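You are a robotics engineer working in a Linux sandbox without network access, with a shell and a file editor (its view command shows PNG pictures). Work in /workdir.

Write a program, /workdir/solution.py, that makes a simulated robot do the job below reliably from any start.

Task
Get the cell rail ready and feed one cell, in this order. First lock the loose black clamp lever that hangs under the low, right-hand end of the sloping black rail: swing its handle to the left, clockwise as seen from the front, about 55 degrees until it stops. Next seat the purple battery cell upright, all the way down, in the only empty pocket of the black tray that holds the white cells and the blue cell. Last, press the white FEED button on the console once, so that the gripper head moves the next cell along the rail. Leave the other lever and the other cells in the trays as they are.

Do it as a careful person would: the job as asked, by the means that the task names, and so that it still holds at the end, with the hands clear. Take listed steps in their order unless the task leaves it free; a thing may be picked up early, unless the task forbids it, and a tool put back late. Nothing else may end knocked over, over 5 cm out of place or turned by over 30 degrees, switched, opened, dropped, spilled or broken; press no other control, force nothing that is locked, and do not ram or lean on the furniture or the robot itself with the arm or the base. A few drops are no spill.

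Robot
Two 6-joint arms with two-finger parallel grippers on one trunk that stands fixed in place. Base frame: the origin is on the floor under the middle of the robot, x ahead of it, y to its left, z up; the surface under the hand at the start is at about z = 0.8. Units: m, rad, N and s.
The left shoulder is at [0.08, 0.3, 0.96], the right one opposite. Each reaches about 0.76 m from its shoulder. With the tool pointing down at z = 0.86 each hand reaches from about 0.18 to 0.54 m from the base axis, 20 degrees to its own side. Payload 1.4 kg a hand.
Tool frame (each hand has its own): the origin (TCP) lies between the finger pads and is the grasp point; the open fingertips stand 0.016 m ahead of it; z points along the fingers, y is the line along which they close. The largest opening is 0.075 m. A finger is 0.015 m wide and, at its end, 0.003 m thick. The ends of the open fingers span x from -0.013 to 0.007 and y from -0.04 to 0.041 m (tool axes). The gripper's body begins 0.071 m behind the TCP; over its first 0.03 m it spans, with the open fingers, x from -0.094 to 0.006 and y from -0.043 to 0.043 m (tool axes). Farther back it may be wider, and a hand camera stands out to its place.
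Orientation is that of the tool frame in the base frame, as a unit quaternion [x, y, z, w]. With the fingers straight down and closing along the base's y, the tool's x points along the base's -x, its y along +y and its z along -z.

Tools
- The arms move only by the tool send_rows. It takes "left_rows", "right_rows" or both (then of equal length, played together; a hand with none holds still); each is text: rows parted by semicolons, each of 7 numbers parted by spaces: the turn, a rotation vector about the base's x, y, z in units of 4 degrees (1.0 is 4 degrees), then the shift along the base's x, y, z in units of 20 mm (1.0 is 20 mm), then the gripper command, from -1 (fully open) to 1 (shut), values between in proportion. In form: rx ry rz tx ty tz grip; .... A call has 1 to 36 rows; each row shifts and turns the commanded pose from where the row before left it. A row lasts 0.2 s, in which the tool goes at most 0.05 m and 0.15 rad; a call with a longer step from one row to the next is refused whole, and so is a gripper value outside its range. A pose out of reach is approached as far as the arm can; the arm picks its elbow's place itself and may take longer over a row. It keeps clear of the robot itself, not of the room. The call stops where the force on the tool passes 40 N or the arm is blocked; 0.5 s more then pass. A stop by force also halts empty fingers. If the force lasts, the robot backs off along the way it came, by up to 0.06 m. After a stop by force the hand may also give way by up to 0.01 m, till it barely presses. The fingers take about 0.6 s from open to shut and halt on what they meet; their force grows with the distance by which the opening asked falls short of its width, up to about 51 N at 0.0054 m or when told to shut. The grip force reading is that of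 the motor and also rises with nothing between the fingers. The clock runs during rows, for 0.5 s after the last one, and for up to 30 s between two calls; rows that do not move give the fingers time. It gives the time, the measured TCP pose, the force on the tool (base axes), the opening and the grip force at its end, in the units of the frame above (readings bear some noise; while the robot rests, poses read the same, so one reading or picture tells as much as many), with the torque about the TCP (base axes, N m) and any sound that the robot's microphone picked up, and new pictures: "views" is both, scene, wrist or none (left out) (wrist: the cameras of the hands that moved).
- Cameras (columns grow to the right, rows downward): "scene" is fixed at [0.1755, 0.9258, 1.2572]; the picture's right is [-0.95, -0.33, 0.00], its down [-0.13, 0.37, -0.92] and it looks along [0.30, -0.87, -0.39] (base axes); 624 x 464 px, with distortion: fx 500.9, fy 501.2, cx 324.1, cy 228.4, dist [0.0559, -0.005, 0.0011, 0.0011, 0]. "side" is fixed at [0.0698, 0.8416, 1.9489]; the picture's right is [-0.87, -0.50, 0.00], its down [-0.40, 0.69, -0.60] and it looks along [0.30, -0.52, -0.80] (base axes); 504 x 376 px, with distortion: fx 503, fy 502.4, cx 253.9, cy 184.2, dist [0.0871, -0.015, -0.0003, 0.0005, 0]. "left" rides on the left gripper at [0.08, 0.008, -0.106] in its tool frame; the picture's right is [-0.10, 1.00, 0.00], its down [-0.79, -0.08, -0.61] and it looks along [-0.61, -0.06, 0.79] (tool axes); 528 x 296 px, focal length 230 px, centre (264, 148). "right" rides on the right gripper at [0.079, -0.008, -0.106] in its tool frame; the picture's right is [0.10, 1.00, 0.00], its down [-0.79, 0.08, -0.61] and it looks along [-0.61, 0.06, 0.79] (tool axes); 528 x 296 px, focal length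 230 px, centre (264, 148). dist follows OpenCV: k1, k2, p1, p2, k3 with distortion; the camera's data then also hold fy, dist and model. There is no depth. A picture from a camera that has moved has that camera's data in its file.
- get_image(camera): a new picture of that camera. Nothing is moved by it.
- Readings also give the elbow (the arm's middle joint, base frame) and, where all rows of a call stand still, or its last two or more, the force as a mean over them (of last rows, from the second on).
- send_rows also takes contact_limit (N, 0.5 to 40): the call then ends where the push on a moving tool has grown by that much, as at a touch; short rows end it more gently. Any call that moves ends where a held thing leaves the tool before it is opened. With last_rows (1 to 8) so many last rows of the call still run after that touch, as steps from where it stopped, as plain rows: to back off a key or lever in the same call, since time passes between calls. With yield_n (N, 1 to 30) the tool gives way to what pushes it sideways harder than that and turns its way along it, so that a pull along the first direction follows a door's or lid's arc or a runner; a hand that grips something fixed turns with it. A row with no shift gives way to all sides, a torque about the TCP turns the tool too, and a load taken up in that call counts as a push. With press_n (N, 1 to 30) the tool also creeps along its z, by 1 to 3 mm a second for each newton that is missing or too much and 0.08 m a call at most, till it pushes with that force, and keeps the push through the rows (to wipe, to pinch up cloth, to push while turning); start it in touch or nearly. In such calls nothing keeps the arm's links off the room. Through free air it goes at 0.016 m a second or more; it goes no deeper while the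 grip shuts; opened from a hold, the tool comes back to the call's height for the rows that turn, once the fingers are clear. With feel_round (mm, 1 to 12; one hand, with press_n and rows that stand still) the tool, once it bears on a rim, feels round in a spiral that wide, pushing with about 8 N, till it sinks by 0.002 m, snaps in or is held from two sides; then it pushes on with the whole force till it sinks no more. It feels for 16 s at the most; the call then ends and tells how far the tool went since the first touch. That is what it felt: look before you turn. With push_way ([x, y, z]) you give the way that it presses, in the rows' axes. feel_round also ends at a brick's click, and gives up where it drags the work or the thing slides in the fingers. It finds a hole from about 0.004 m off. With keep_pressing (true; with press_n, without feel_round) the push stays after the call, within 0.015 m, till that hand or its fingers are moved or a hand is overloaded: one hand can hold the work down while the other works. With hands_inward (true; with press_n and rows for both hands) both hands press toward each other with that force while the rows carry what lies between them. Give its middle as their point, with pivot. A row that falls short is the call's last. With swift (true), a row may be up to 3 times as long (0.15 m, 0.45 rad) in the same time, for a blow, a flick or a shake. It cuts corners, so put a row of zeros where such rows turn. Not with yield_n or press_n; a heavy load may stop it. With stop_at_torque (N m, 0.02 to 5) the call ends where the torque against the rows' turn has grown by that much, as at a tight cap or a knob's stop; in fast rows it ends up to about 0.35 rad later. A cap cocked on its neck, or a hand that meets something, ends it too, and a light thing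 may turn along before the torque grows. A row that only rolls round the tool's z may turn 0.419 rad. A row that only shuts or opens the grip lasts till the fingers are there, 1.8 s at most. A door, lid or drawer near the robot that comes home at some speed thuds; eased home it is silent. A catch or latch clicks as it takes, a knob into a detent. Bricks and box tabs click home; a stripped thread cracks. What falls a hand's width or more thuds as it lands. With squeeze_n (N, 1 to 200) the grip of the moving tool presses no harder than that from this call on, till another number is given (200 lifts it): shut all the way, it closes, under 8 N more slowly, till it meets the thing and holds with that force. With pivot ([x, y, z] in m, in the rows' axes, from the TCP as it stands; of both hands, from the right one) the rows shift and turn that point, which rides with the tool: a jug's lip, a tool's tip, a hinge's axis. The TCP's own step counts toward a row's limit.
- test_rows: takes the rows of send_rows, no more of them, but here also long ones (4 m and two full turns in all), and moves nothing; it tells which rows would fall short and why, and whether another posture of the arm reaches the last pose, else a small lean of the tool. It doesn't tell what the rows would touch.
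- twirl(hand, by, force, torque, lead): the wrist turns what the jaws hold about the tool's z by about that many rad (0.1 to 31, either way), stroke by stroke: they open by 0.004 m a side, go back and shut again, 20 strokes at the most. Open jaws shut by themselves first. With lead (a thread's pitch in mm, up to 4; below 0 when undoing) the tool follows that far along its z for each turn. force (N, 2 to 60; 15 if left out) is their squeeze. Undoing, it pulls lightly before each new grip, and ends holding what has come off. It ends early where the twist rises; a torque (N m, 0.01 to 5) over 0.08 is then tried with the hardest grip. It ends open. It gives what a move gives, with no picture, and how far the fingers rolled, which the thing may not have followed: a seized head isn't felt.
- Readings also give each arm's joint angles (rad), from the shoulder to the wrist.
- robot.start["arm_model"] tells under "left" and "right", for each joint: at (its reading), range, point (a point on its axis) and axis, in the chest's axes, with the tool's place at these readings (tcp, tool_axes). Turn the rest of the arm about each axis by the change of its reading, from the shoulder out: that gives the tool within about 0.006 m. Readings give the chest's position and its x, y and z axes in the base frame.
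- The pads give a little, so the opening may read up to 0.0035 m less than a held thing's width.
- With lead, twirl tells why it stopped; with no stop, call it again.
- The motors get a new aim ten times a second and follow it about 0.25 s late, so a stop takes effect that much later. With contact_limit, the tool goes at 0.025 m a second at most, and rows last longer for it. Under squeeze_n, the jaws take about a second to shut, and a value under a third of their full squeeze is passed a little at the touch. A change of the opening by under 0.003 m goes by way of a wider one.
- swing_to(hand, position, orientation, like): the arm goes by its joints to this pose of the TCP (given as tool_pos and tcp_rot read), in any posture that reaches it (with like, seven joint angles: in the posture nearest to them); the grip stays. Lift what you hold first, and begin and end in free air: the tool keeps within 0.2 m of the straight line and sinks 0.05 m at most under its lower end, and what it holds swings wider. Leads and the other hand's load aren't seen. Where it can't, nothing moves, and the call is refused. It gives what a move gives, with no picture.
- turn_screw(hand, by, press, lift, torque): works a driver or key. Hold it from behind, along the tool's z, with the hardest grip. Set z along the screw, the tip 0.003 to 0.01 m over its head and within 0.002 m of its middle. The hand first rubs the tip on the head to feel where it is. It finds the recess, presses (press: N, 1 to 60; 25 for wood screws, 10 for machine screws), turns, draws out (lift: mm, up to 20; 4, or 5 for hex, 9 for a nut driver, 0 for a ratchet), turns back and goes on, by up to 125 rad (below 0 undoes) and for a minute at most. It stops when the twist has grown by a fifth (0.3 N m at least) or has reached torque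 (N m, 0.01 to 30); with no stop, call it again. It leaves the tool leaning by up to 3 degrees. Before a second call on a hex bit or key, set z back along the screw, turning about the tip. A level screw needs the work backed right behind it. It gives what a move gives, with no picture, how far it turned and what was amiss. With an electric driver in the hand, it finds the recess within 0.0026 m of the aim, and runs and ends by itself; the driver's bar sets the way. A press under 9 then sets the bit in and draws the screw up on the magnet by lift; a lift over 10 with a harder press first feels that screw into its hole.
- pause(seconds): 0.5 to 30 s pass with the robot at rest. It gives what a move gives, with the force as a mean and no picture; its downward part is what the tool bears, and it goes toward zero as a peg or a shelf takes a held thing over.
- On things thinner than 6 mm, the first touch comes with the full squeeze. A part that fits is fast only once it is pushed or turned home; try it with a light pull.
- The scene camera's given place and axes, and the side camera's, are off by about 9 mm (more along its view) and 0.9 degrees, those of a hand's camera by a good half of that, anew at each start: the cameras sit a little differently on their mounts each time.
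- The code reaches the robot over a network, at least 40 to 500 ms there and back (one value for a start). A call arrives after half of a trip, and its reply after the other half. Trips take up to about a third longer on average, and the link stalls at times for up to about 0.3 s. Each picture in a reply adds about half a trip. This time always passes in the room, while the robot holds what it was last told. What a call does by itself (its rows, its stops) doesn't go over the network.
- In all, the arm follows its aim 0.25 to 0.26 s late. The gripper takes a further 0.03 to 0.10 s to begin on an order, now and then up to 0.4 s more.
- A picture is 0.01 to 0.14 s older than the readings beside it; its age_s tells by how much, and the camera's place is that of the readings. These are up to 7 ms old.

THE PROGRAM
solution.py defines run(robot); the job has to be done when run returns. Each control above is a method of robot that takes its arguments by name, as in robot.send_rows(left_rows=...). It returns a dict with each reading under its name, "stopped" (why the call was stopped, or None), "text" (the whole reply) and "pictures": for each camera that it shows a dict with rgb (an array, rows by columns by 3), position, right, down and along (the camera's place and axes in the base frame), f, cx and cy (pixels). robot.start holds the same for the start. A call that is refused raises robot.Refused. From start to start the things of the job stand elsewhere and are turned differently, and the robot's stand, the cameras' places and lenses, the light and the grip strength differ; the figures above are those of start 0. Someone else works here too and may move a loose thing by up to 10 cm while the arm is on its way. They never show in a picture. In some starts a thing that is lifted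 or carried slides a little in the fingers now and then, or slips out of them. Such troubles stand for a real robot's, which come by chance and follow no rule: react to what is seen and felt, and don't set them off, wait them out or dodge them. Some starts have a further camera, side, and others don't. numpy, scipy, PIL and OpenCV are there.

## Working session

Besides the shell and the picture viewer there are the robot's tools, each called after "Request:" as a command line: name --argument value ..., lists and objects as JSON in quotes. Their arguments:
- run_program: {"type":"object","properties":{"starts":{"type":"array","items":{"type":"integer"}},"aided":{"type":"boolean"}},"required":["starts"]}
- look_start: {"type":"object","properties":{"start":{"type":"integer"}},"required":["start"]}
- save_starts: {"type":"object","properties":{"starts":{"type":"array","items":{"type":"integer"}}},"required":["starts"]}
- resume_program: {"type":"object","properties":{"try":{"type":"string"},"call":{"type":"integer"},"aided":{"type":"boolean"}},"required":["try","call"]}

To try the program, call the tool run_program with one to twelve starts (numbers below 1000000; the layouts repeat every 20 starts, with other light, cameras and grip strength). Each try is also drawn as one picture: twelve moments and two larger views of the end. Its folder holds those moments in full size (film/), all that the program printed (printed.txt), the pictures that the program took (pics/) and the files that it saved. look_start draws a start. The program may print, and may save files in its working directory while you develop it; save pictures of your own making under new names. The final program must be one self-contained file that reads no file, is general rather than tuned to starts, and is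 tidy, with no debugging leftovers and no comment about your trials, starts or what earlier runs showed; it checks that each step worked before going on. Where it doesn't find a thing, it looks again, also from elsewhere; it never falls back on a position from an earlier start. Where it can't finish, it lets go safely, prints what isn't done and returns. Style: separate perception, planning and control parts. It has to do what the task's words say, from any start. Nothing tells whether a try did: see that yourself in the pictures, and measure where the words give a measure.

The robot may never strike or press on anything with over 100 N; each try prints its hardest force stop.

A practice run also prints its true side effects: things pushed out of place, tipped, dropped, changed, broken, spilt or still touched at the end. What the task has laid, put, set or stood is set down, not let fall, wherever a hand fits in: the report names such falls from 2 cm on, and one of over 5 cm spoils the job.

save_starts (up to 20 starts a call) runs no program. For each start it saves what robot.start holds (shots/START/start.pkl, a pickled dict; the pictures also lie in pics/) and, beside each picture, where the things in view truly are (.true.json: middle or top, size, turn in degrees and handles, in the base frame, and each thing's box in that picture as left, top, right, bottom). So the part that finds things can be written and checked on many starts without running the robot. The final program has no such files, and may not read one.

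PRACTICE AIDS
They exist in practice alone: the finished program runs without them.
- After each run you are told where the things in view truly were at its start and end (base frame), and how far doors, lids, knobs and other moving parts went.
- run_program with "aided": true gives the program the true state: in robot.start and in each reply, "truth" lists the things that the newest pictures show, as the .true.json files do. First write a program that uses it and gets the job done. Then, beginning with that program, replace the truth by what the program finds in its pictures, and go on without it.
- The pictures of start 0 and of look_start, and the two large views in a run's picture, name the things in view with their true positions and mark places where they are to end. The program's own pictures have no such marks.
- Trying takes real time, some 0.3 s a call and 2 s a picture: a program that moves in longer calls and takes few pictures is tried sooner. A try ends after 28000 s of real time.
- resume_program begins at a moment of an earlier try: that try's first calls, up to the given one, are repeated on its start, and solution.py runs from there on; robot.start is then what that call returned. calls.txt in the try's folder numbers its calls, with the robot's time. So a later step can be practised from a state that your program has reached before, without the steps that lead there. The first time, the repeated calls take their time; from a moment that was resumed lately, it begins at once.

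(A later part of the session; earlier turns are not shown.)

View /workdir/v/a.png

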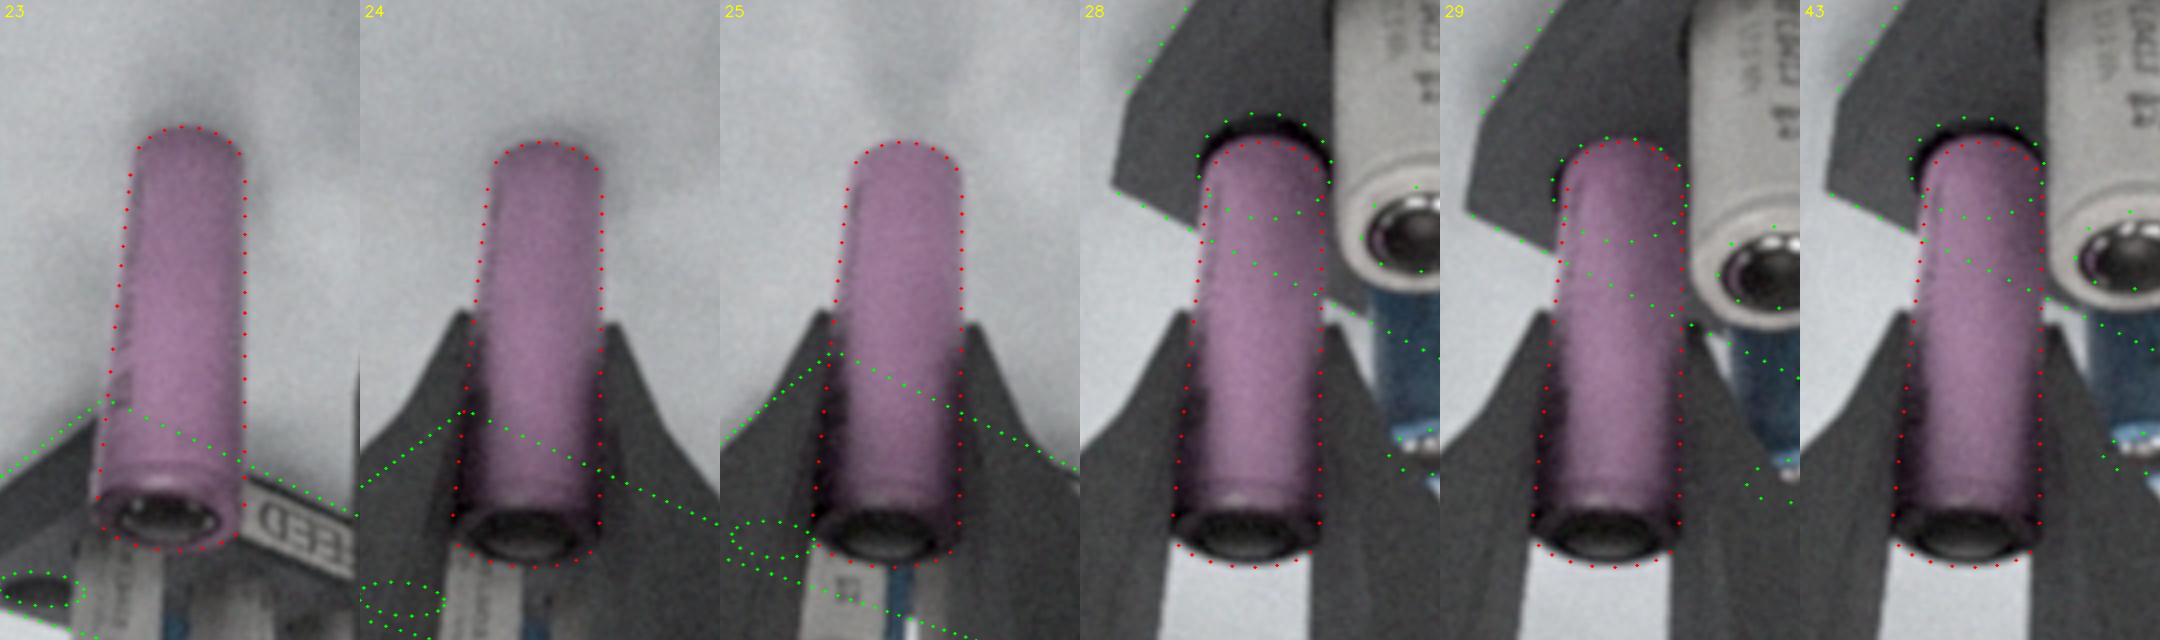

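```bash
cd /workdir && ls -la . src exp && wc -l src/*.py && cat build.sh && cat src/a_*.py src/b_*.py
```

```text
.:
total 136
drwxr-xr-x  9 agent agent  4096 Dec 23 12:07 .
drwxr-xr-x 22 root  root   4096 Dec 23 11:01 ..
-rwxr-xr-x  1 agent agent   256 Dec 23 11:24 build.sh
-rw-r--r--  1 agent agent   373 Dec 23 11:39 ed.py
drwxr-xr-x  2 agent agent  4096 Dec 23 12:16 exp
-rw-r--r--  1 agent agent   781 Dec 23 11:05 lst.py
-rw-r--r--  1 agent agent   862 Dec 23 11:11 lst2.py
-rw-r--r--  1 agent agent   916 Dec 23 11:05 mont.py
-rwxr-xr-x  1 agent agent   165 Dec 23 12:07 o.sh
drwxr-xr-x  2 agent agent  4096 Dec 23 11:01 pics
drwxr-xr-x 33 agent agent  4096 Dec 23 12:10 runs
drwxr-xr-x 42 agent agent  4096 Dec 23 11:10 shots
-rw-r--r--  1 agent agent 71369 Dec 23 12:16 solution.py
drwxr-xr-x  2 agent agent  4096 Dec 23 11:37 src
drwxr-xr-x  3 agent agent  4096 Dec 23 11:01 start0
drwxr-xr-x  2 agent agent  4096 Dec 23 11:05 v
-rw-r--r--  1 agent agent   759 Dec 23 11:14 zoom.py

exp:
total 79976
drwxr-xr-x 2 agent agent     4096 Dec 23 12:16 .
drwxr-xr-x 9 agent agent     4096 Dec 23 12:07 ..
-rw-r--r-- 1 agent agent     1907 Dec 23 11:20 ba.py
-rw-r--r-- 1 agent agent     3088 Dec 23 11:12 base.py
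-rw-r--r-- 1 agent agent     1236 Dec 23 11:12 e1.py
-rw-r--r-- 1 agent agent     1584 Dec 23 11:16 e2.py
-rw-r--r-- 1 agent agent     3050 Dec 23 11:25 e3.py
-rw-r--r-- 1 agent agent     2167 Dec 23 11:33 e4.py
-rw-r--r-- 1 agent agent      701 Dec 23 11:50 e5.py
-rw-r--r-- 1 agent agent     1388 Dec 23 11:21 err.py
-rw-r--r-- 1 agent agent     4171 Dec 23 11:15 fing.pkl
-rw-r--r-- 1 agent agent     4135 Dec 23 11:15 fing.py
-rw-r--r-- 1 agent agent   678226 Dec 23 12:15 lag.pkl
-rw-r--r-- 1 agent agent      964 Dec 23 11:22 lag.py
-rw-r--r-- 1 agent agent     1682 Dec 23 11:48 lib.py
-rw-r--r-- 1 agent agent     2999 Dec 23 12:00 log.py
-rw-r--r-- 1 agent agent     2219 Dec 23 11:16 man.py
-rw-r--r-- 1 agent agent    20940 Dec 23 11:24 poses.pkl
-rw-r--r-- 1 agent agent      530 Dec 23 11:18 show.py
-rw-r--r-- 1 agent agent    71372 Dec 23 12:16 sol.py
-rw-r--r-- 1 agent agent      827 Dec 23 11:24 t1.py
-rw-r--r-- 1 agent agent     1119 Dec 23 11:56 t10.py
-rw-r--r-- 1 agent agent      469 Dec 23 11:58 t11.py
-rw-r--r-- 1 agent agent      543 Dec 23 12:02 t12.py
-rw-r--r-- 1 agent agent      479 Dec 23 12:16 t13.py
-rw-r--r-- 1 agent agent      489 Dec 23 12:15 t14.py
-rw-r--r-- 1 agent agent     1289 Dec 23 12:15 t15.py
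-rw-r--r-- 1 agent agent     1042 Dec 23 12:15 t16.py
-rw-r--r-- 1 agent agent     1012 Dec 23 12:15 t17.py
-rw-r--r-- 1 agent agent     1044 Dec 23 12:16 t18.py
-rw-r--r-- 1 agent agent      638 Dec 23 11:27 t2.py
-rw-r--r-- 1 agent agent     1393 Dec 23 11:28 t3.py
-rw-r--r-- 1 agent agent      559 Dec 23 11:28 t4.py
-rw-r--r-- 1 agent agent     1798 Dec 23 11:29 t5.py
-rw-r--r-- 1 agent agent     1777 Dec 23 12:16 t6.py
-rw-r--r-- 1 agent agent      614 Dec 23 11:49 t7.py
-rw-r--r-- 1 agent agent      701 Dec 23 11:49 t8.py
-rw-r--r-- 1 agent agent      584 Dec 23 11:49 t9.py
-rw-r--r-- 1 agent agent     1858 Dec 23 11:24 tri.py
-rw-r--r-- 1 agent agent     6351 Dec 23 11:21 trk.py
-rw-r--r-- 1 agent agent     1797 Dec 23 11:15 vis.py
-rw-r--r-- 1 agent agent 80944475 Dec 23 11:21 vs.pkl
-rw-r--r-- 1 agent agent      509 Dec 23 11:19 z.py

src:
total 88
drwxr-xr-x 2 agent agent  4096 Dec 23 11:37 .
drwxr-xr-x 9 agent agent  4096 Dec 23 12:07 ..
-rw-r--r-- 1 agent agent  5480 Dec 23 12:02 a_geometry.py
-rw-r--r-- 1 agent agent 10440 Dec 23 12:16 b_shapes.py
-rw-r--r-- 1 agent agent 14113 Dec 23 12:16 c_photo.py
-rw-r--r-- 1 agent agent  7872 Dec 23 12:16 d_things.py
-rw-r--r-- 1 agent agent 10626 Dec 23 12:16 e_planning.py
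-rw-r--r-- 1 agent agent  5411 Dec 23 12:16 f_control.py
-rw-r--r-- 1 agent agent 14417 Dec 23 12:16 g_job.py
  151 src/a_geometry.py
  229 src/b_shapes.py
  287 src/c_photo.py
  154 src/d_things.py
  205 src/e_planning.py
  113 src/f_control.py
  337 src/g_job.py
 1476 total
#!/bin/bash
# usage: build.sh out [extra...]
out=$1; shift
python3 - "$out" "$@" <<'P'
import sys,glob
parts=[open(f).read().strip('\n') for f in sorted(glob.glob('/workdir/src/*.py'))+sys.argv[2:]]
open(sys.argv[1],'w').write('\n\n\n'.join(parts)+'\n')
P
"""Lock the rail's clamp lever, seat the purple cell in the black tray, then press FEED once.

Places are given in the bench frame: its origin lies on the table under the FEED button, x points
from the console's front to the rail, y to the left and z up. The hand camera finds that frame and
keeps track of it, which also makes up for the errors of the arm's own readings.

Parts: geometry, shapes, perception, planning, control, and the job that ties them together.
"""
from dataclasses import dataclass, replace
from itertools import product

import cv2
import numpy as np
from numpy.linalg import inv, norm, solve
from scipy.spatial.transform import Rotation


class Trouble(Exception):
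    """A step cannot be finished."""


class Setback(Trouble):
    """An attempt has failed, but a new one may begin."""


# ======================================================================================
# Geometry
# ======================================================================================

X, Y, Z = np.eye(3)


def unit(v):
    return v / np.maximum(norm(v, axis=-1, keepdims=True), 1e-12)


def rotation(vector):
    return Rotation.from_rotvec(vector).as_matrix()


def turn_of(matrix):
    return Rotation.from_matrix(matrix).as_rotvec()


def frame(place=(0, 0, 0), axes=np.eye(3)):
    pose = np.eye(4)
    pose[:3, :3], pose[:3, 3] = axes, place
    return pose


def motion(step):
    """The pose for a shift followed by a rotation vector."""
    return frame(step[:3], rotation(step[3:6]))


def flat(x, y, yaw):
    return frame((x, y, 0), rotation(Z * yaw))


def shifted(pose, by):
    return frame(pose[:3, 3] + by, pose[:3, :3])


def nudged(pose, step):
    """The pose shifted, and turned about its own origin, along the outer axes."""
    return frame(pose[:3, 3] + step[:3], rotation(step[3:]) @ pose[:3, :3])


def gap(start, end):
    """The step by which `nudged` turns one pose into the other."""
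    return np.r_[end[:3, 3] - start[:3, 3], turn_of(end[:3, :3] @ start[:3, :3].T)]


def path_through(poses, stride, turn):
    """Poses along straight legs, at most a stride and a turn apart, without the first one."""
    path = []
    for start, end in zip(poses, poses[1:]):
        step = gap(start, end)
        count = int(max(norm(step[:3]) / stride, norm(step[3:]) / turn)) + 1
        path += [nudged(start, step * (k + 1) / count) for k in range(count)]
    return path


def carry(pose, points):
    return points @ pose[:3, :3].T + pose[:3, 3]


def tool_pose(place, yaw=0.0, pitch=0.0, roll=0.0):
    """A tool pose from angles in degrees: fingers down at pitch 0, level along the yaw at 90."""
    yaw, pitch, roll = np.radians([yaw, pitch, roll])
    down = np.diag([-1.0, 1.0, -1.0])
    return frame(place, rotation(Z * yaw) @ rotation(-Y * pitch) @ down @ rotation(Z * roll))


def direction(yaw, pitch=90.0):
    """The way that the fingers point at such angles."""
    yaw, pitch = np.radians([yaw, pitch])
    return np.array([np.cos(yaw) * np.sin(pitch), np.sin(yaw) * np.sin(pitch), -np.cos(pitch)])


def bearing(v):
    return np.degrees(np.arctan2(v[1], v[0]))


def slopes(function, at):
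    """A function's value and its numerical Jacobian."""
    value = function(at)
    return value, np.array([(function(at + 1e-6 * e) - value) / 1e-6 for e in np.eye(len(at))]).T


class Linkage:
    """Kinematics of one arm in the base frame."""

    JOINTS = [0, 1, 3, 4, 5, 6]

    def __init__(self, start, side):
        model = start["arm_model"][side]
        chest = frame(start["chest position"], np.array(start["chest axes"]).T)
        self.side = side
        self.home = np.array(model["at"])[self.JOINTS]
        self.low, self.high = np.array(model["range"])[self.JOINTS].T
        self.points = carry(chest, np.array(model["point"])[self.JOINTS])
        self.axes = unit(np.array(model["axis"])[self.JOINTS] @ chest[:3, :3].T)
        self.tool = chest @ frame(model["tcp"], rotation(turn_of(np.array(model["tool_axes"]).T)))

    def read(self, reply):
        """The tool pose and the joint angles in a reply."""
        axes = Rotation.from_quat(reply[self.side + "_tcp_rot"]).as_matrix()
        angles = np.array(reply[self.side + "_joint angles"])[self.JOINTS]
        return frame(reply[self.side + "_tool_pos"], axes), angles

    def forward(self, angles):
        """The tool pose, its Jacobian and the places of the joints."""
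        pose, axes, points = np.eye(4), np.empty((6, 3)), np.empty((6, 3))
        for i, turn in enumerate(rotation(self.axes * (angles - self.home)[:, None])):
            axes[i], points[i] = pose[:3, :3] @ self.axes[i], carry(pose, self.points[i])
            pose = pose @ frame(self.points[i] - turn @ self.points[i], turn)
        pose = pose @ self.tool
        return pose, np.vstack([np.cross(axes, pose[:3, 3] - points).T, axes.T]), points

    def inverse(self, pose, seed):
        """Joint angles for a tool pose, and whether they reach it."""
        angles, weight = seed.copy(), np.array([1, 1, 1, 0.2, 0.2, 0.2])
        for _ in range(30):
            now, jacobian, _ = self.forward(angles)
            error, jacobian = gap(now, pose) * weight, jacobian * weight[:, None]
            if norm(error) < 2e-5:
                break
            step = solve(jacobian.T @ jacobian + 1e-5 * np.eye(6), jacobian.T @ error)
            angles = np.clip(angles + step * min(1, 0.4 / abs(step).max()), self.low, self.high)
        return angles, norm(error) < 3e-4
# ======================================================================================
# Shapes
#
# An outline is an array of point pairs. Each pair is a sample on an edge and a point just
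# beyond it along that edge; the darker side is on the right for one who looks along the edge.
# ======================================================================================

CELL_RADIUS, CELL_LENGTH, CELL_WEIGHT, CAP_RADIUS = 0.0103, 0.070, 0.7, 0.0074
TRAY_HALF, TRAY_TOP, TRAY_FLOOR, POCKET_RADIUS = np.array([0.0405, 0.0785]), 0.026, 0.003, 0.0124
POCKETS = np.array([(x, y, 0) for x in (-0.019, 0.019) for y in (-0.057, -0.019, 0.019, 0.057)])
BUTTON_TOP, BUTTON_PITCH, BUTTON_RADIUS = 0.0607, 0.040, 0.0085
LEVER_PIVOT = np.array([0.279, -0.192, 0.197])
LEVER_LOOSE, LEVER_LOCKED = -38.0, 17.0     # degrees from straight down, toward the left

# Corners of a finger: tool x, distance outward from its pad, tool z.
FINGER = np.array([(5.9, 0.36, 15.6), (6.4, 2.74, 14.8), (6.75, 7.35, -12.2), (7.2, 20.6, -45.1),
                   (-5.9, -0.2, 13.8), (-38.7, 1.27, -24.1), (7, 25, -60), (-20, 30, -72),
                   (-90, 0, -70), (0, 0, -72)]) / 1000

# Points spread over the gripper's body, the wrist and the camera, in tool axes.
HAND_BULK = np.array([*product((-94, -60, -27, 6), (-46, 0, 46), (-71, -110)),
                      *product((-135, -70, -5), (-40, 40), (-160, -230)),
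                      *((x, y, z) for x, z in ((70, -113), (90, -98), (105, -118), (85, -133))
                        for y in (-23, 0, 23))]) / 1000


def line(start, end, count):
    start, end = np.array(start, float), np.array(end, float)
    points = start + (np.arange(count)[:, None] + 0.5) / count * (end - start)
    return np.stack([points, points + 1e-4 * unit(end - start)], 1)


def arc(centre, radius, start, end, count):
    """A level arc: brighter inside if it runs counter-clockwise as seen from above."""
    angles = np.linspace(start, end, count)[:, None] + [0, 0.01 * np.sign(end - start)]
    return centre + radius * np.stack([np.cos(angles), np.sin(angles), 0 * angles], -1)


def dark_plate(x0, x1, y0, y1, z, counts):
    """The front, left, back and right edges of a dark level rectangle."""
    corners = [(x0, y0, z), (x0, y1, z), (x1, y1, z), (x1, y0, z), (x0, y0, z)]
    return [line(a, b, count) for a, b, count in zip(corners, corners[1:], counts)]


def finger_corners(side, opening):
    return (FINGER + Y * opening / 2) * [1, side, 1]


def finger_outline(opening):
    parts = []
    for side in (-1, 1):
        corners = finger_corners(side, opening)
        for a, b, count in ((0, 1, 3), (1, 2, 11), (2, 3, 11), (4, 0, 5), (5, 4, 12)):
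            parts.append(line(*corners[[a, b][::side]], count)[1:-1])
    return np.vstack(parts)


def finger_body(opening):
    """Points spread over the fingers, in tool axes."""
    return np.vstack([np.linspace(*finger_corners(side, opening)[edge], 7)
                      for side in (-1, 1) for edge in ([1, 2], [2, 3], [4, 5], [0, 9])])


def machine_outline(eye):
    """Edges of the console and of the rail's two pillars as seen from a place."""
    front, left, back, right = dark_plate(-0.035, 0.0872, -0.2469, 0.0249, 0.0517, (24, 12, 24, 12))
    parts = [front, left, back[:18], right[6:]]
    parts += dark_plate(0.0374, 0.071, -0.1628, 0.0069, 0.0534, (16, 5, 16, 5))
    parts.append(arc((0, -0.2128, 0.0531), 0.0268, 0.5 * np.pi, 1.4 * np.pi, 9))
    parts.append(line((0.079, -0.1853, 0.0517), (0.034, -0.1853, 0.0517), 5))
    parts.append(line((-0.0344, -0.351, 0), (-0.0344, -0.291, 0), 6))
    for y in -BUTTON_PITCH * np.arange(4):
        away = np.arctan2(y - eye[1], -eye[0])
        parts.append(arc((0, y, BUTTON_TOP + 0.0004), BUTTON_RADIUS, away - 1, away + 1, 5))
    foot, face, step = 0.2839, 0.3075, 0.016
    for y, height in ((-0.102, 0.21), (0.218, 0.15)):
        y0, y1 = y - 0.0616, y + 0.0616
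        z0, z1 = step * (eye[1] > y0), step * (eye[1] < y1)
        parts += [line((foot, y0, 0), (foot, y1, 0), 12),
                  line((foot + 0.03, y0, z0), (foot, y0, z0), 3),
                  line((foot, y1, z1), (foot + 0.03, y1, z1), 3),
                  line((face, y + 0.014, step), (face, y - 0.014, step), 4)]
        for slot in (y - 0.02, y + 0.02):
            parts += [line((face, slot + 0.0036, 0.02), (face, slot + 0.0036, height), 9),
                      line((face, slot - 0.0036, height), (face, slot - 0.0036, 0.02), 9)]
    return np.vstack(parts)


def lever_point(angle, radius):
    """A point on the handle's middle line; the handle flares toward the front."""
    return LEVER_PIVOT + rotation(X * np.radians(angle)) @ [0.013 - 0.28 * radius, 0, -radius]


def lever_outline(angle):
    root, tip = lever_point(angle, 0.012), lever_point(angle, 0.064)
    side = rotation(X * np.radians(angle)) @ -Y
    return np.vstack([line(root + 0.0062 * side, tip + 0.0048 * side, 14),
                      line(tip - 0.0048 * side, root - 0.0062 * side, 14)])


def block(x0, x1, y0, y1, z0, z1):
    """A solid: middle x and y, yaw, half sizes, radius that is added all round, bottom and top."""
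    return (x0 + x1) / 2, (y0 + y1) / 2, 0, (x1 - x0) / 2, (y1 - y0) / 2, 0, z0, z1


def post(x, y, radius, top):
    return x, y, 0, 0, 0, radius, 0, top


def distance_to(solids, points):
    """The distance of each point from the nearest solid, negative inside."""
    x, y, yaw, half_x, half_y, radius, bottom, top = np.array(solids).T
    dx, dy, z = points[..., :1] - x, points[..., 1:2] - y, points[..., 2:]
    u = abs(dx * np.cos(yaw) + dy * np.sin(yaw)) - half_x
    v = abs(dy * np.cos(yaw) - dx * np.sin(yaw)) - half_y

    def corner(a, b):
        return np.hypot(np.maximum(a, 0), np.maximum(b, 0)) + np.minimum(np.maximum(a, b), 0)

    return corner(corner(u, v) - radius, np.maximum(bottom - z, z - top)).min(-1)


def in_sight(solids, eye, points):
    """Which points no nearby solid hides from the eye."""
    rays = points[:, None] + np.arange(0.004, 0.16, 0.003)[:, None] * unit(eye - points)[:, None]
    return distance_to(solids, rays).min(1) > -0.0003


CONSOLE = [block(-0.040, 0.092, -0.252, 0.030, 0, 0.054),
           block(-0.013, 0.013, -0.173, 0.013, 0, 0.063),       # row of buttons
           block(-0.022, 0.076, -0.236, -0.190, 0, 0.092)]      # emergency stop and main switch
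MACHINE = CONSOLE + [block(-0.036, 0.050, -0.353, -0.269, 0, 0.012),        # pusher's foot,
                     block(-0.026, 0.030, -0.334, -0.288, 0, 0.232),        # pillar
                     block(-0.045, 0.300, -0.360, -0.265, 0.230, 0.300),    # and beam
                     block(0.283, 0.450, -0.700, 0.290, 0, 0.230),          # pillars, labeller
                     block(0.262, 0.450, -0.300, 0.290, 0.140, 0.450),      # rail and levers
                     block(0.150, 0.262, 0.020, 0.045, 0.305, 0.330)]       # sensor arm


@dataclass(frozen=True)
class Cell:
    """A cell by the middle of its bottom and the direction to its cap."""

    foot: np.ndarray
    axis: np.ndarray

    def at(self, height):
        return self.foot + height * self.axis

    @property
    def middle(self):
        return self.at(CELL_LENGTH / 2)

    @property
    def stands(self):
        return abs(self.axis[2]) > 0.95

    def flipped(self):
        return Cell(self.at(CELL_LENGTH), -self.axis)

    def carried(self, pose):
        return Cell(carry(pose, self.foot), pose[:3, :3] @ self.axis)

    def frame(self, side):
        """A frame at the foot, with z along the cell and y as near to a direction as can be."""
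        across = unit(np.cross(side, self.axis))
        return frame(self.foot, np.array([across, np.cross(self.axis, across), self.axis]).T)

    def ring(self, height, radius, count):
        pose = self.frame(np.eye(3)[abs(self.axis).argmin()])
        return carry(pose, arc(height * Z, radius, 0, 2 * np.pi, count + 1)[1:, 0])

    def body(self):
        return np.vstack([self.ring(height, CELL_RADIUS, 8) for height in (0, 0.025, 0.05)])

    def varied(self, step):
        axis = rotation(step[3:]) @ self.axis
        return Cell(self.middle + step[:3] - axis * CELL_LENGTH / 2, axis)

    def outline(self, eye):
        """The silhouette as seen from a place, brighter inside."""
        level = (eye - self.foot) @ self.axis
        toward = eye - self.at(level)
        edge = np.arccos(CELL_RADIUS / max(norm(toward), 1.1 * CELL_RADIUS))
        over = 2 * np.pi * (level > CELL_LENGTH)
        under = 2 * np.pi * (level < 0)
        path = np.vstack([line((edge, 0), (edge, CELL_LENGTH), 16),
                          line((edge, CELL_LENGTH), (over - edge, CELL_LENGTH), 10)[1:-1],
                          line((-edge, CELL_LENGTH), (-edge, 0), 16),
                          line((-edge, 0), (edge - under, 0), 10)[1:-1]])
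        angle, height, toward = path[..., :1], path[..., 1:], unit(toward)
        around = np.cos(angle) * toward + np.sin(angle) * np.cross(self.axis, toward)
        return self.at(height) + CELL_RADIUS * around


@dataclass(frozen=True)
class Tray:
    """The black tray by x, y and yaw, and the number of its empty pocket."""

    place: np.ndarray
    empty: int = -1

    @property
    def pockets(self):
        return carry(flat(*self.place), POCKETS)

    @property
    def filled(self):
        return [pocket for number, pocket in enumerate(self.pockets) if number != self.empty]

    @property
    def seat(self):
        return self.pockets[self.empty] + TRAY_FLOOR * Z

    def solids(self):
        return [(*self.place, *TRAY_HALF, 0, 0, TRAY_TOP)] + [
            post(x, y, CELL_RADIUS, TRAY_FLOOR + CELL_LENGTH) for x, y, _ in self.filled]

    def outline(self, eye):
        """The tray's silhouette, the dark rings on its cells and the empty pocket's rim."""
        pose = flat(*self.place)
        (x, y), (eye_x, eye_y, _) = TRAY_HALF, carry(inv(pose), eye)
        faces_eye = eye_x < -x, eye_y > y, eye_x > x, eye_y < -y
        sides = dark_plate(-x, x, -y, y, 0, (30, 18, 30, 18))
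        parts = [side + (0 if near else TRAY_TOP) * Z for side, near in zip(sides, faces_eye)]
        cap = arc((TRAY_FLOOR + CELL_LENGTH) * Z, CAP_RADIUS, 1.75 * np.pi, 0, 8)
        rim = arc(TRAY_TOP * Z, POCKET_RADIUS, 1.875 * np.pi, 0, 16)
        parts += [(rim if number == self.empty else cap) + at for number, at in enumerate(POCKETS)]
        return carry(pose, np.vstack(parts))
```

```bash
cd /workdir && cat src/c_*.py
```

```text
# ======================================================================================
# Perception
# ======================================================================================

def sample(image, pixels, how=cv2.INTER_LINEAR):
    shape = pixels.shape[:-1] + image.shape[2:]
    if pixels.size == 0:
        return np.zeros(shape)
    grid = np.clip(pixels, -99, 9999).astype(np.float32).reshape(len(pixels), -1, 2)
    return cv2.remap(image, grid, None, how, borderMode=cv2.BORDER_REPLICATE).reshape(shape)


class Photo:
    """A hand camera's picture, with its colour cast taken out. Points are in camera axes."""

    def __init__(self, picture):
        rgb = np.asarray(picture["rgb"], np.float32)
        grey = rgb.mean(2)
        low, high = np.percentile(grey, [65, 92])
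        white = np.median(rgb[(grey >= low) & (grey <= high)], 0)
        rgb = rgb * (170 / np.maximum(white, 1)).astype(np.float32)
        self.focal, self.centre = picture["f"], np.array([picture["cx"], picture["cy"]]) - 0.5
        self.light = (rgb.max(2) + rgb.mean(2)) / 2
        self.colour = rgb
        self.red, self.green, self.blue = cv2.split(cv2.GaussianBlur(rgb, (0, 0), 1.0) + 6)
        self.purple = (np.minimum(self.red, self.blue) - self.green) / (self.green + 25)
        smooth = np.log(cv2.GaussianBlur(self.light, (0, 0), 1.5) + 20)
        rise = np.dstack([cv2.Sobel(smooth, -1, 1, 0), cv2.Sobel(smooth, -1, 0, 1)]) / 8
        self.rise = rise / (norm(rise, axis=2, keepdims=True) + 0.04)
        self.covered = np.zeros(grey.shape, np.uint8)
        self.pose, self.anchored = np.eye(4), False

    @property
    def eye(self):
        return self.pose[:3, 3]

    def project(self, points):
        return points[..., :2] / np.maximum(points[..., 2:], 1e-3) * self.focal + self.centre

    def pixels(self, places):
        """Where places in the frame of `pose` show."""
        return self.project(carry(inv(self.pose), places))

    def spot(self, pixel, height):
        """The place at a given height that a pixel shows, in the frame of `pose`."""
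        ray = self.pose[:3, :3] @ np.r_[(pixel - self.centre) / self.focal, 1]
        return self.eye + ray * (height - self.eye[2]) / min(ray[2], -1e-3)

    def hull(self, pixels, border=0):
        """A mask of the convex hull of pixels."""
        corners = cv2.convexHull(np.clip(pixels, -3000, 3000).round().astype(np.int32))
        mask = cv2.fillConvexPoly(np.zeros_like(self.covered), corners, 1)
        return cv2.polylines(mask, [corners], True, 1, max(2 * border, 1))

    def cover(self, points):
        """Leave out the part of the picture behind a convex body."""
        self.covered = self.covered | self.hull(self.project(points), 3)

    def shows(self, pixels, margin=3):
        rows, columns = self.covered.shape
        inside = ((pixels > margin) & (pixels < [columns - 1 - margin, rows - 1 - margin])).all(-1)
        return inside & (sample(self.covered, pixels, cv2.INTER_NEAREST) == 0)

    def trace(self, outline):
        """An outline's pixels and their normals toward the brighter side."""
        pixels = self.project(outline)
        along = unit(pixels[..., 1, :] - pixels[..., 0, :])
        return pixels[..., 0, :], along[..., ::-1] * [1, -1]

    def brightening(self, strips):
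        """How steeply the brightness rises along strips of half-pixel steps."""
        profile = sample(self.light, strips, cv2.INTER_CUBIC).mean(2)
        return profile[:, 6:-4] - profile[:, 4:-6]

    def purpling(self, strips):
        """How sharply the colour changes along such strips where they turn purple."""
        profile = sample(self.colour, strips, cv2.INTER_CUBIC).mean(2)
        purple = np.clip(sample(self.purple, strips).mean(2), 0, 0.2)
        turning = np.clip(purple[:, 10:] - purple[:, :-10] + 0.015, 0, 0.1) / 0.1
        return norm(profile[:, 6:-4] - profile[:, 4:-6], axis=2) * turning

    def match(self, outlines):
        """How well each of several placings of an outline lies on edges."""
        pixels, normals = self.trace(outlines)
        rise = (sample(self.rise, pixels) * normals).sum(-1)
        return (np.maximum(rise, 0) ** 2 * self.shows(pixels)).sum(-1)

    def blobs(self, mask, least):
        """The pixel lists of a mask's patches, largest first."""
        count, labels, stats, _ = cv2.connectedComponentsWithStats(
            (mask & (self.covered == 0)).astype(np.uint8))
        order = sorted(range(1, count), key=lambda i: -stats[i, cv2.CC_STAT_AREA])
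        return [np.argwhere(labels == i)[:, ::-1] for i in order[:25]
                if stats[i, cv2.CC_STAT_AREA] >= least]


def snap(edges, pixels, normals, reach):
    """The strongest edge near each pixel along its normal, and whether there is one."""
    steps = np.arange(-reach - 3, reach + 3.01, 0.5)
    rays = pixels[:, None] + steps[:, None] * normals[:, None]
    beside = (normals[:, ::-1] * [1, -1])[:, None]
    rise, steps = edges(np.stack([rays - beside, rays, rays + beside], 2)), steps[5:-5]
    best = np.argmax((rise * (1 - 0.3 * (steps / reach) ** 2))[:, 1:-1], 1) + 1
    before, peak, after = (rise[np.arange(len(best)), best + k] for k in (-1, 0, 1))
    shift = np.clip(0.5 * (before - after) / np.minimum(before - 2 * peak + after, -1e-6), -1, 1)
    glare = 0.11        # bright areas bleed into dark ones by about this many pixels
    found = pixels + (steps[best] + 0.5 * shift + glare)[:, None] * normals
    return found, (peak > 4) & (peak >= before) & (peak >= after)


@dataclass
class Fit:
    values: np.ndarray
    covariance: np.ndarray
    shown: int
    hits: int

    @property
    def share(self):
        return self.hits / max(self.shown, 1)


def best_start(photo, outline_at, mean, covariance):
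    """Of many parameters drawn round a mean, those whose outline lies best on edges."""
    starts = np.vstack([mean, np.random.default_rng(0).multivariate_normal(mean, covariance, 500)])
    return starts[photo.match(np.array([outline_at(start) for start in starts])).argmax()]


def fit_outline(photo, edges, outline_at, covariance, start=None, reaches=(4, 3, 2, 2), noise=0.5):
    """Fit parameters, expected at zero with a covariance, so that their outline lies on edges."""
    prior = information = inv(covariance)
    values = np.zeros(len(prior)) if start is None else np.array(start, float)
    for reach in reaches:
        pixels, normals = photo.trace(outline_at(values))
        found, good = snap(edges, pixels, normals, reach)
        shown = photo.shows(pixels)
        good &= shown

        def misses(trial):
            return ((photo.project(outline_at(trial)[good, 0]) - found[good]) * normals[good]).sum(1)

        for _ in range(3):
            miss, jacobian = slopes(misses, values)
            weighted = jacobian.T / (1 + (miss / (0.6 * noise * reach)) ** 2) ** 2 / noise ** 2
            information = weighted @ jacobian + prior
            values = values - solve(information, weighted @ miss + prior @ values)
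    return Fit(values, inv(information), shown.sum(), (abs(misses(values)) < 1.6 * noise).sum())


def camera_pose(picture):
    axes = np.array([picture["right"], picture["down"], picture["along"]]).T
    return frame(picture["position"], rotation(turn_of(axes)))


def find_mount(picture, stated, opening):
    """The camera's true pose on the tool, from where the open fingers are in its picture."""
    photo, outline = Photo(picture), carry(inv(stated), finger_outline(opening))
    across, along = np.arange(-0.012, 0.0121, 0.0015), np.arange(-0.021, 0.0211, 0.003)
    shifts = np.array(list(product(across, across, along)))
    best = shifts[photo.match(outline - shifts[:, None, None]).argmax()]
    fit = fit_outline(photo, photo.brightening, lambda step: carry(inv(motion(step)), outline),
                      np.diag([0.003, 0.003, 0.006, 0.006, 0.006, 0.006]) ** 2, np.r_[best, 0, 0, 0])
    return stated @ motion(fit.values) if fit.share > 0.6 else None


def find_buttons(photo, table):
    """Rough poses of the bench frame, from rows of a blue, a yellow and a green button."""
    red, green, blue = photo.red, photo.green, photo.blue
    masks = ((blue > 1.35 * red) & (blue > 1.15 * green) & (blue > 80),
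             (red > 1.4 * blue) & (green > 1.25 * blue) & (red > green) & (red > 100),
             (green > 1.25 * red) & (green > 1.15 * blue) & (green > 80))
    places = [[photo.spot(blob.mean(0), table + BUTTON_TOP) for blob in photo.blobs(mask, 12)]
              for mask in masks]
    rows = []
    for first, middle, last in product(*places):
        stretch = abs(np.log(norm(first - last) / (2 * BUTTON_PITCH) + 1e-9))
        bend = norm(first + last - 2 * middle) / BUTTON_PITCH
        if stretch < 0.3 and bend < 0.25:
            left = unit(first - last)
            origin = middle + 2 * BUTTON_PITCH * left - BUTTON_TOP * Z
            rows.append((stretch + bend, frame(origin, np.array([np.cross(left, Z), left, Z]).T)))
    return [pose for _, pose in sorted(rows, key=lambda row: row[0])[:3]]


class Tracker:
    """A Kalman filter that turns one arm's readings into true poses in the bench frame.

    Its state holds corrections of the base's pose, of the joints' zeros and scales, and of the
    tool's pose on the wrist. Each picture of the machine improves them.
    """

    SPREAD = np.r_[0.04, 0.04, 0.02, 0.01, 0.01, 0.12, [0.01] * 3, [0.03] * 3, [0.004] * 6,
                   [0.001] * 3, [0.005] * 3]
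    PLAY = 0.002        # rad of backlash in each joint

    def __init__(self, linkage, start):
        self.linkage, self.side = linkage, linkage.side
        self.stated_mount = inv(linkage.read(start)[0]) @ camera_pose(start["pictures"][self.side])
        self.mount = None
        self.base, self.found = np.eye(4), False
        self.state, self.covariance = np.zeros(24), np.diag(self.SPREAD ** 2)
        self.calibrate(start)

    def calibrate(self, reply):
        if self.mount is None:
            self.mount = find_mount(reply["pictures"][self.side], self.stated_mount,
                                    reply[self.side + "_width"])
        return self.mount is not None

    def true_pose(self, read, angles, state=None):
        state = self.state if state is None else state
        bent = angles + state[6:12] + state[12:18] * (angles - self.linkage.home)
        bend = self.linkage.forward(bent)[0] @ inv(self.linkage.forward(angles)[0])
        return motion(state[:6]) @ self.base @ bend @ read @ motion(state[18:])

    def angles_for(self, pose, seed):
        """The joint readings at which the tool truly has a pose, and whether it gets there."""
        state, home = self.state, self.linkage.home
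        aim = inv(self.stand) @ pose @ inv(motion(state[18:]))
        bent, reached = self.linkage.inverse(aim, seed)
        return home + (bent - home - state[6:12]) / (1 + state[12:18]), reached

    @property
    def stand(self):
        """The pose of the robot's base."""
        return motion(self.state[:6]) @ self.base

    def torques(self, angles, push):
        """The joint torques that give a force and a torque at the tool."""
        return self.linkage.forward(angles)[1].T @ (push.reshape(2, 3) @ self.stand[:3, :3]).ravel()

    def develop(self, reply):
        """A reply's photo at its expected pose, with the gripper left out."""
        photo = Photo(reply["pictures"][self.side])
        to_camera = inv(self.mount)
        for side in (-1, 1):
            corners = carry(to_camera, finger_corners(side, reply[self.side + "_width"]))
            photo.cover(corners[[0, 1, 2, 4, 5]])
            photo.cover(corners[[2, 3, 5, 6, 7, 8, 9]])
        body = np.array(list(product((-0.094, 0.006), (-0.045, 0.045), (-0.062, -0.09))))
        photo.cover(carry(to_camera, body))
        photo.pose = self._camera(reply, self.state)
        return photo

    def _camera(self, reply, state):
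        read = camera_pose(reply["pictures"][self.side]) @ inv(self.stated_mount)
        return self.true_pose(read, self.linkage.read(reply)[1], state) @ self.mount

    def search(self, reply, table):
        """Look for the console in a reply's picture; tells whether the bench frame is now known."""
        if self.calibrate(reply):
            for bench in find_buttons(self.develop(reply), table):
                self.base = inv(bench)
                if self.update(reply, self.develop(reply), least=100):
                    self.found = True
                    return True
                self.base = np.eye(4)
        return False

    def update(self, reply, photo, least=12):
        """Correct the photo's pose and the filter by the machine's edges, if enough are seen."""
        expected = photo.pose
        _, effect = slopes(lambda s: gap(np.eye(4), inv(expected) @ self._camera(reply, s)), self.state)
        play = self.PLAY * effect[:, 6:12]
        spread = (effect @ self.covariance @ effect.T + play @ play.T
                  + np.diag([3e-4] * 3 + [7e-4] * 3) ** 2)
        outline = carry(inv(expected), machine_outline(photo.eye))

        def placing(part):
            return lambda step: carry(inv(motion(step)), part)

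        def fitted(part, start, reaches):
            return fit_outline(photo, photo.brightening, placing(part), spread, start, reaches)

        fit = fitted(outline, None, (5, 3, 2, 2))
        if fit.share < 0.75:
            console = outline[carry(expected, outline)[:, 0, 0] < 0.1]
            rough = fitted(console, None, (12, 9, 7, 5, 3, 2))
            start = best_start(photo, placing(outline), rough.values, 4 * rough.covariance)
            fit = max(fit, fitted(outline, start, (5, 3, 2, 2)), key=lambda f: f.hits)
        if fit.hits < least or fit.share < 0.55 or fit.values @ solve(spread, fit.values) > 50:
            return False
        gain = self.covariance @ effect.T @ inv(spread)
        self.state = self.state + gain @ fit.values
        self.covariance = self.covariance - gain @ (spread - fit.covariance) @ gain.T
        photo.pose, photo.anchored = expected @ motion(fit.values), True
        return True
```

```bash
cd /workdir && cat src/d_*.py
```

```text
def lever_angle(photo):
    """The handle's angle, or None if it does not stand out."""
    angles = np.arange(LEVER_LOOSE - 12, LEVER_LOCKED + 12, 0.5)
    outlines = carry(inv(photo.pose), np.array([lever_outline(angle) for angle in angles]))
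    scores = np.sqrt(np.prod([photo.match(side) for side in np.hsplit(outlines, 2)], 0))
    return angles[scores.argmax()] if scores.max() > 1.5 else None


def fit_tray(photo, tray, spread):
    """The tray near a guess, and the fit that found it."""
    outline = tray.outline(photo.eye)
    steep = unit(photo.eye - outline[:, 0])[:, 2] > 0.3
    outline = outline[steep & in_sight(tray.solids() + CONSOLE, photo.eye, outline[:, 0])]
    outline, to_camera = carry(inv(flat(*tray.place)), outline), inv(photo.pose)
    covariance = np.diag([spread, spread, 12 * spread]) ** 2

    def outline_at(step):
        return carry(to_camera @ flat(*(tray.place + step)), outline)

    start = best_start(photo, outline_at, np.zeros(3), covariance / 4)
    fit = fit_outline(photo, photo.brightening, outline_at, covariance, start)
    return replace(tray, place=tray.place + fit.values), fit


CAP_MARK = 0.02     # a cap marks more than this, a cell's plain bottom less


def cap_marks(photo, cells):
    """How clearly each cell's cap shows as a dark ring in a bright rim; NaN where it is hidden."""
    def ring(radius):
        return photo.pixels(np.array([cell.ring(CELL_LENGTH, radius, 20) for cell in cells]))

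    rim, dark = ring(0.0093), ring(0.0062)
    bright = sample(photo.light, rim)
    marks = np.percentile((bright - sample(photo.light, dark)) / (bright + 40), 40, axis=1)
    return np.where(photo.shows(rim).mean(1) > 0.8, marks, np.nan)


def find_tray(photo):
    """The black tray around the blue cell, if it and its only empty pocket can be made out."""
    red, green, blue = photo.red, photo.green, photo.blue
    top, guesses = TRAY_FLOOR + CELL_LENGTH, []
    for blob in photo.blobs((blue > 1.4 * red) & (green > 1.2 * red) & (blue > green), 15):
        spots = np.array([photo.spot(pixel, top) for pixel in cv2.convexHull(blob)[:, 0]])
        far = spots[norm(spots - photo.eye, axis=1).argmax()]
        cell = far - CELL_RADIUS * unit((far - photo.eye) * [1, 1, 0])
        if norm(cell) < 0.5 and cell[0] < 0.27 and distance_to(CONSOLE, cell - 0.04 * Z) > 0.005:
            guesses += [Tray(np.r_[(cell - rotation(Z * yaw) @ pocket)[:2], yaw])
                        for yaw in np.radians(np.arange(-90, 90, 5)) for pocket in POCKETS]
    if not guesses:
        return None
    outlines = np.array([tray.outline(photo.eye) for tray in guesses])
    shifts = np.array(list(product(*[np.arange(-0.016, 0.017, 0.004)] * 2, [0])))
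    scores = np.array([photo.match(carry(inv(photo.pose), outlines + shift))
                       for shift in shifts])
    best = [Tray(guesses[i].place + shifts[scores[:, i].argmax()])
            for i in np.argsort(-scores.max(0))[:6]]
    tray, fit = max((fit_tray(photo, tray, 0.005) for tray in best), key=lambda f: f[1].hits)
    marks = cap_marks(photo, [Cell(pocket + TRAY_FLOOR * Z, Z) for pocket in tray.pockets])
    if fit.hits < 45 or fit.share < 0.55:
        return None
    empty = np.flatnonzero(marks < 0.3 * np.nanmedian(marks))
    return fit_tray(photo, replace(tray, empty=empty[0]), 0.003)[0] if len(empty) == 1 else None


def fit_cell(photo, cell, freedom, solids, reaches=(6, 4, 3, 3)):
    """The purple cell near a guess; the rows of `freedom` are its likely shifts and turns."""
    keep = in_sight(solids, photo.eye, cell.outline(photo.eye)[:, 0])
    to_camera = inv(photo.pose)
    fit = fit_outline(photo, photo.purpling,
                      lambda v: carry(to_camera, cell.varied(v @ freedom).outline(photo.eye)[keep]),
                      np.eye(len(freedom)), reaches=reaches, noise=0.8)
    return cell.varied(fit.values @ freedom), fit


def purple_blobs(photo):
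    red, green, blue = photo.red, photo.green, photo.blue
    mask = (red > 1.13 * green) & (blue > 1.1 * green) & (red < 1.35 * blue) & (blue < 1.25 * red)
    return photo.blobs(mask & (red > 50), 50)


def overlap(photo, cell, blob):
    """The share that a cell's silhouette and a patch of the photo have in common."""
    outline = photo.pixels(cell.outline(photo.eye)[:, 0])
    first, second = (photo.hull(pixels) & (photo.covered == 0) for pixels in (outline, blob))
    return (first & second).sum() / max((first | second).sum(), 1)


def find_cell(photo, solids):
    """The loose purple cell; which of its ends is the cap is left open."""
    on_table = np.diag([0.02, 0.02, 0, 0, 0, 0.3])[[0, 1, 5]]
    for blob in purple_blobs(photo)[:2]:
        spots = np.array([photo.spot(pixel, CELL_RADIUS) for pixel in blob[::1 + len(blob) // 200]])
        way = np.linalg.svd(spots - spots.mean(0), full_matrices=False)[2][0]
        guesses = [Cell(photo.spot(blob.mean(0), CELL_LENGTH / 2) * [1, 1, 0], Z),
                   Cell(spots.mean(0) - way * CELL_LENGTH / 2, way)]
        fits = [fit_cell(photo, guess, on_table, solids, (14, 10, 7, 5, 3, 3)) for guess in guesses]
        cell, fit = max(fits, key=lambda f: overlap(photo, f[0], blob))
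        if overlap(photo, cell, blob) > 0.72 and fit.hits >= 18 and norm(cell.middle - photo.eye) < 0.55:
            return cell
    return None


def follow_cell(photo, cell, solids):
    """The loose cell, if it still is about where it was."""
    freedom = np.diag([0.004, 0.004, 0.001, 0, 0, 0.05])[[0, 1, 2, 5]]
    seen, fit = fit_cell(photo, cell, freedom, solids, (12, 8, 5, 3, 3))
    return seen if fit.hits >= 16 and fit.share > 0.5 and norm(fit.values) < 5 else None


def follow_tray(photo, tray):
    """The tray where it was last seen, else wherever it shows; None if it does not."""
    near, fit = fit_tray(photo, tray, 0.002)
    return near if fit.hits >= 10 and fit.share > 0.45 else find_tray(photo)


def follow_hold(photo, tool, hold, solids):
    """The held cell in tool axes. Where its foot has moved, it has slid down or else swung."""
    cell, side = hold.carried(tool), tool[:3, 1]
    photo.cover(carry(inv(photo.pose) @ tool, finger_body(2 * CELL_RADIUS)))
    foot = cell.outline(photo.eye)[-8:, 0]
    if (in_sight(solids, photo.eye, foot) & photo.shows(photo.pixels(foot))).sum() < 4:
        return hold
    swing, cant = (np.r_[np.cross(way, cell.middle - tool[:3, 3]), way]
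                   for way in (side, np.cross(side, cell.axis)))
    slide, shift = np.r_[cell.axis, 0, 0, 0], np.r_[side, 0, 0, 0]
    for change, reaches, limit in ((0.01 * slide, (24, 12, 6, 3, 3), 0.6),
                                   (0.4 * swing, (90, 50, 24, 12, 6, 3, 3), 5)):
        freedom = np.array([change, 0.0005 * shift, 0.01 * cant])
        seen, fit = fit_cell(photo, cell, freedom, solids, reaches)
        if fit.hits >= 14 and fit.share > 0.55 and fit.values[0] < limit:
            return seen.carried(inv(tool))
    return hold


def seated_cell(photo, tray):
    """The purple cell as it stands in the tray's empty pocket, at whatever depth; else None."""
    freedom = np.diag([0.001, 0.001, 0.008, 0.02, 0.02, 0])[:5]
    cell, fit = fit_cell(photo, Cell(tray.seat, Z), freedom, tray.solids() + CONSOLE)
    return cell if fit.hits >= 14 and fit.share > 0.6 else None


def display_text(photo):
    """How brightly the console's display is lit along its length; NaN where it is hidden."""
    grid = np.array([[(x, y, 0.0534) for x in np.linspace(0.046, 0.062, 9)]
                     for y in np.arange(-0.16, 0.004, 0.001)])
    pixels = photo.pixels(grid)
    lit = np.where(photo.shows(pixels), sample(photo.green, pixels), np.nan).mean(1)
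    return np.convolve(lit, np.ones(5) / 5, "valid")


def text_changed(before, after):
    both = np.isfinite(before + after)
    return both.sum() > 40 and np.corrcoef(before[both], after[both])[0, 1] < 0.75
```

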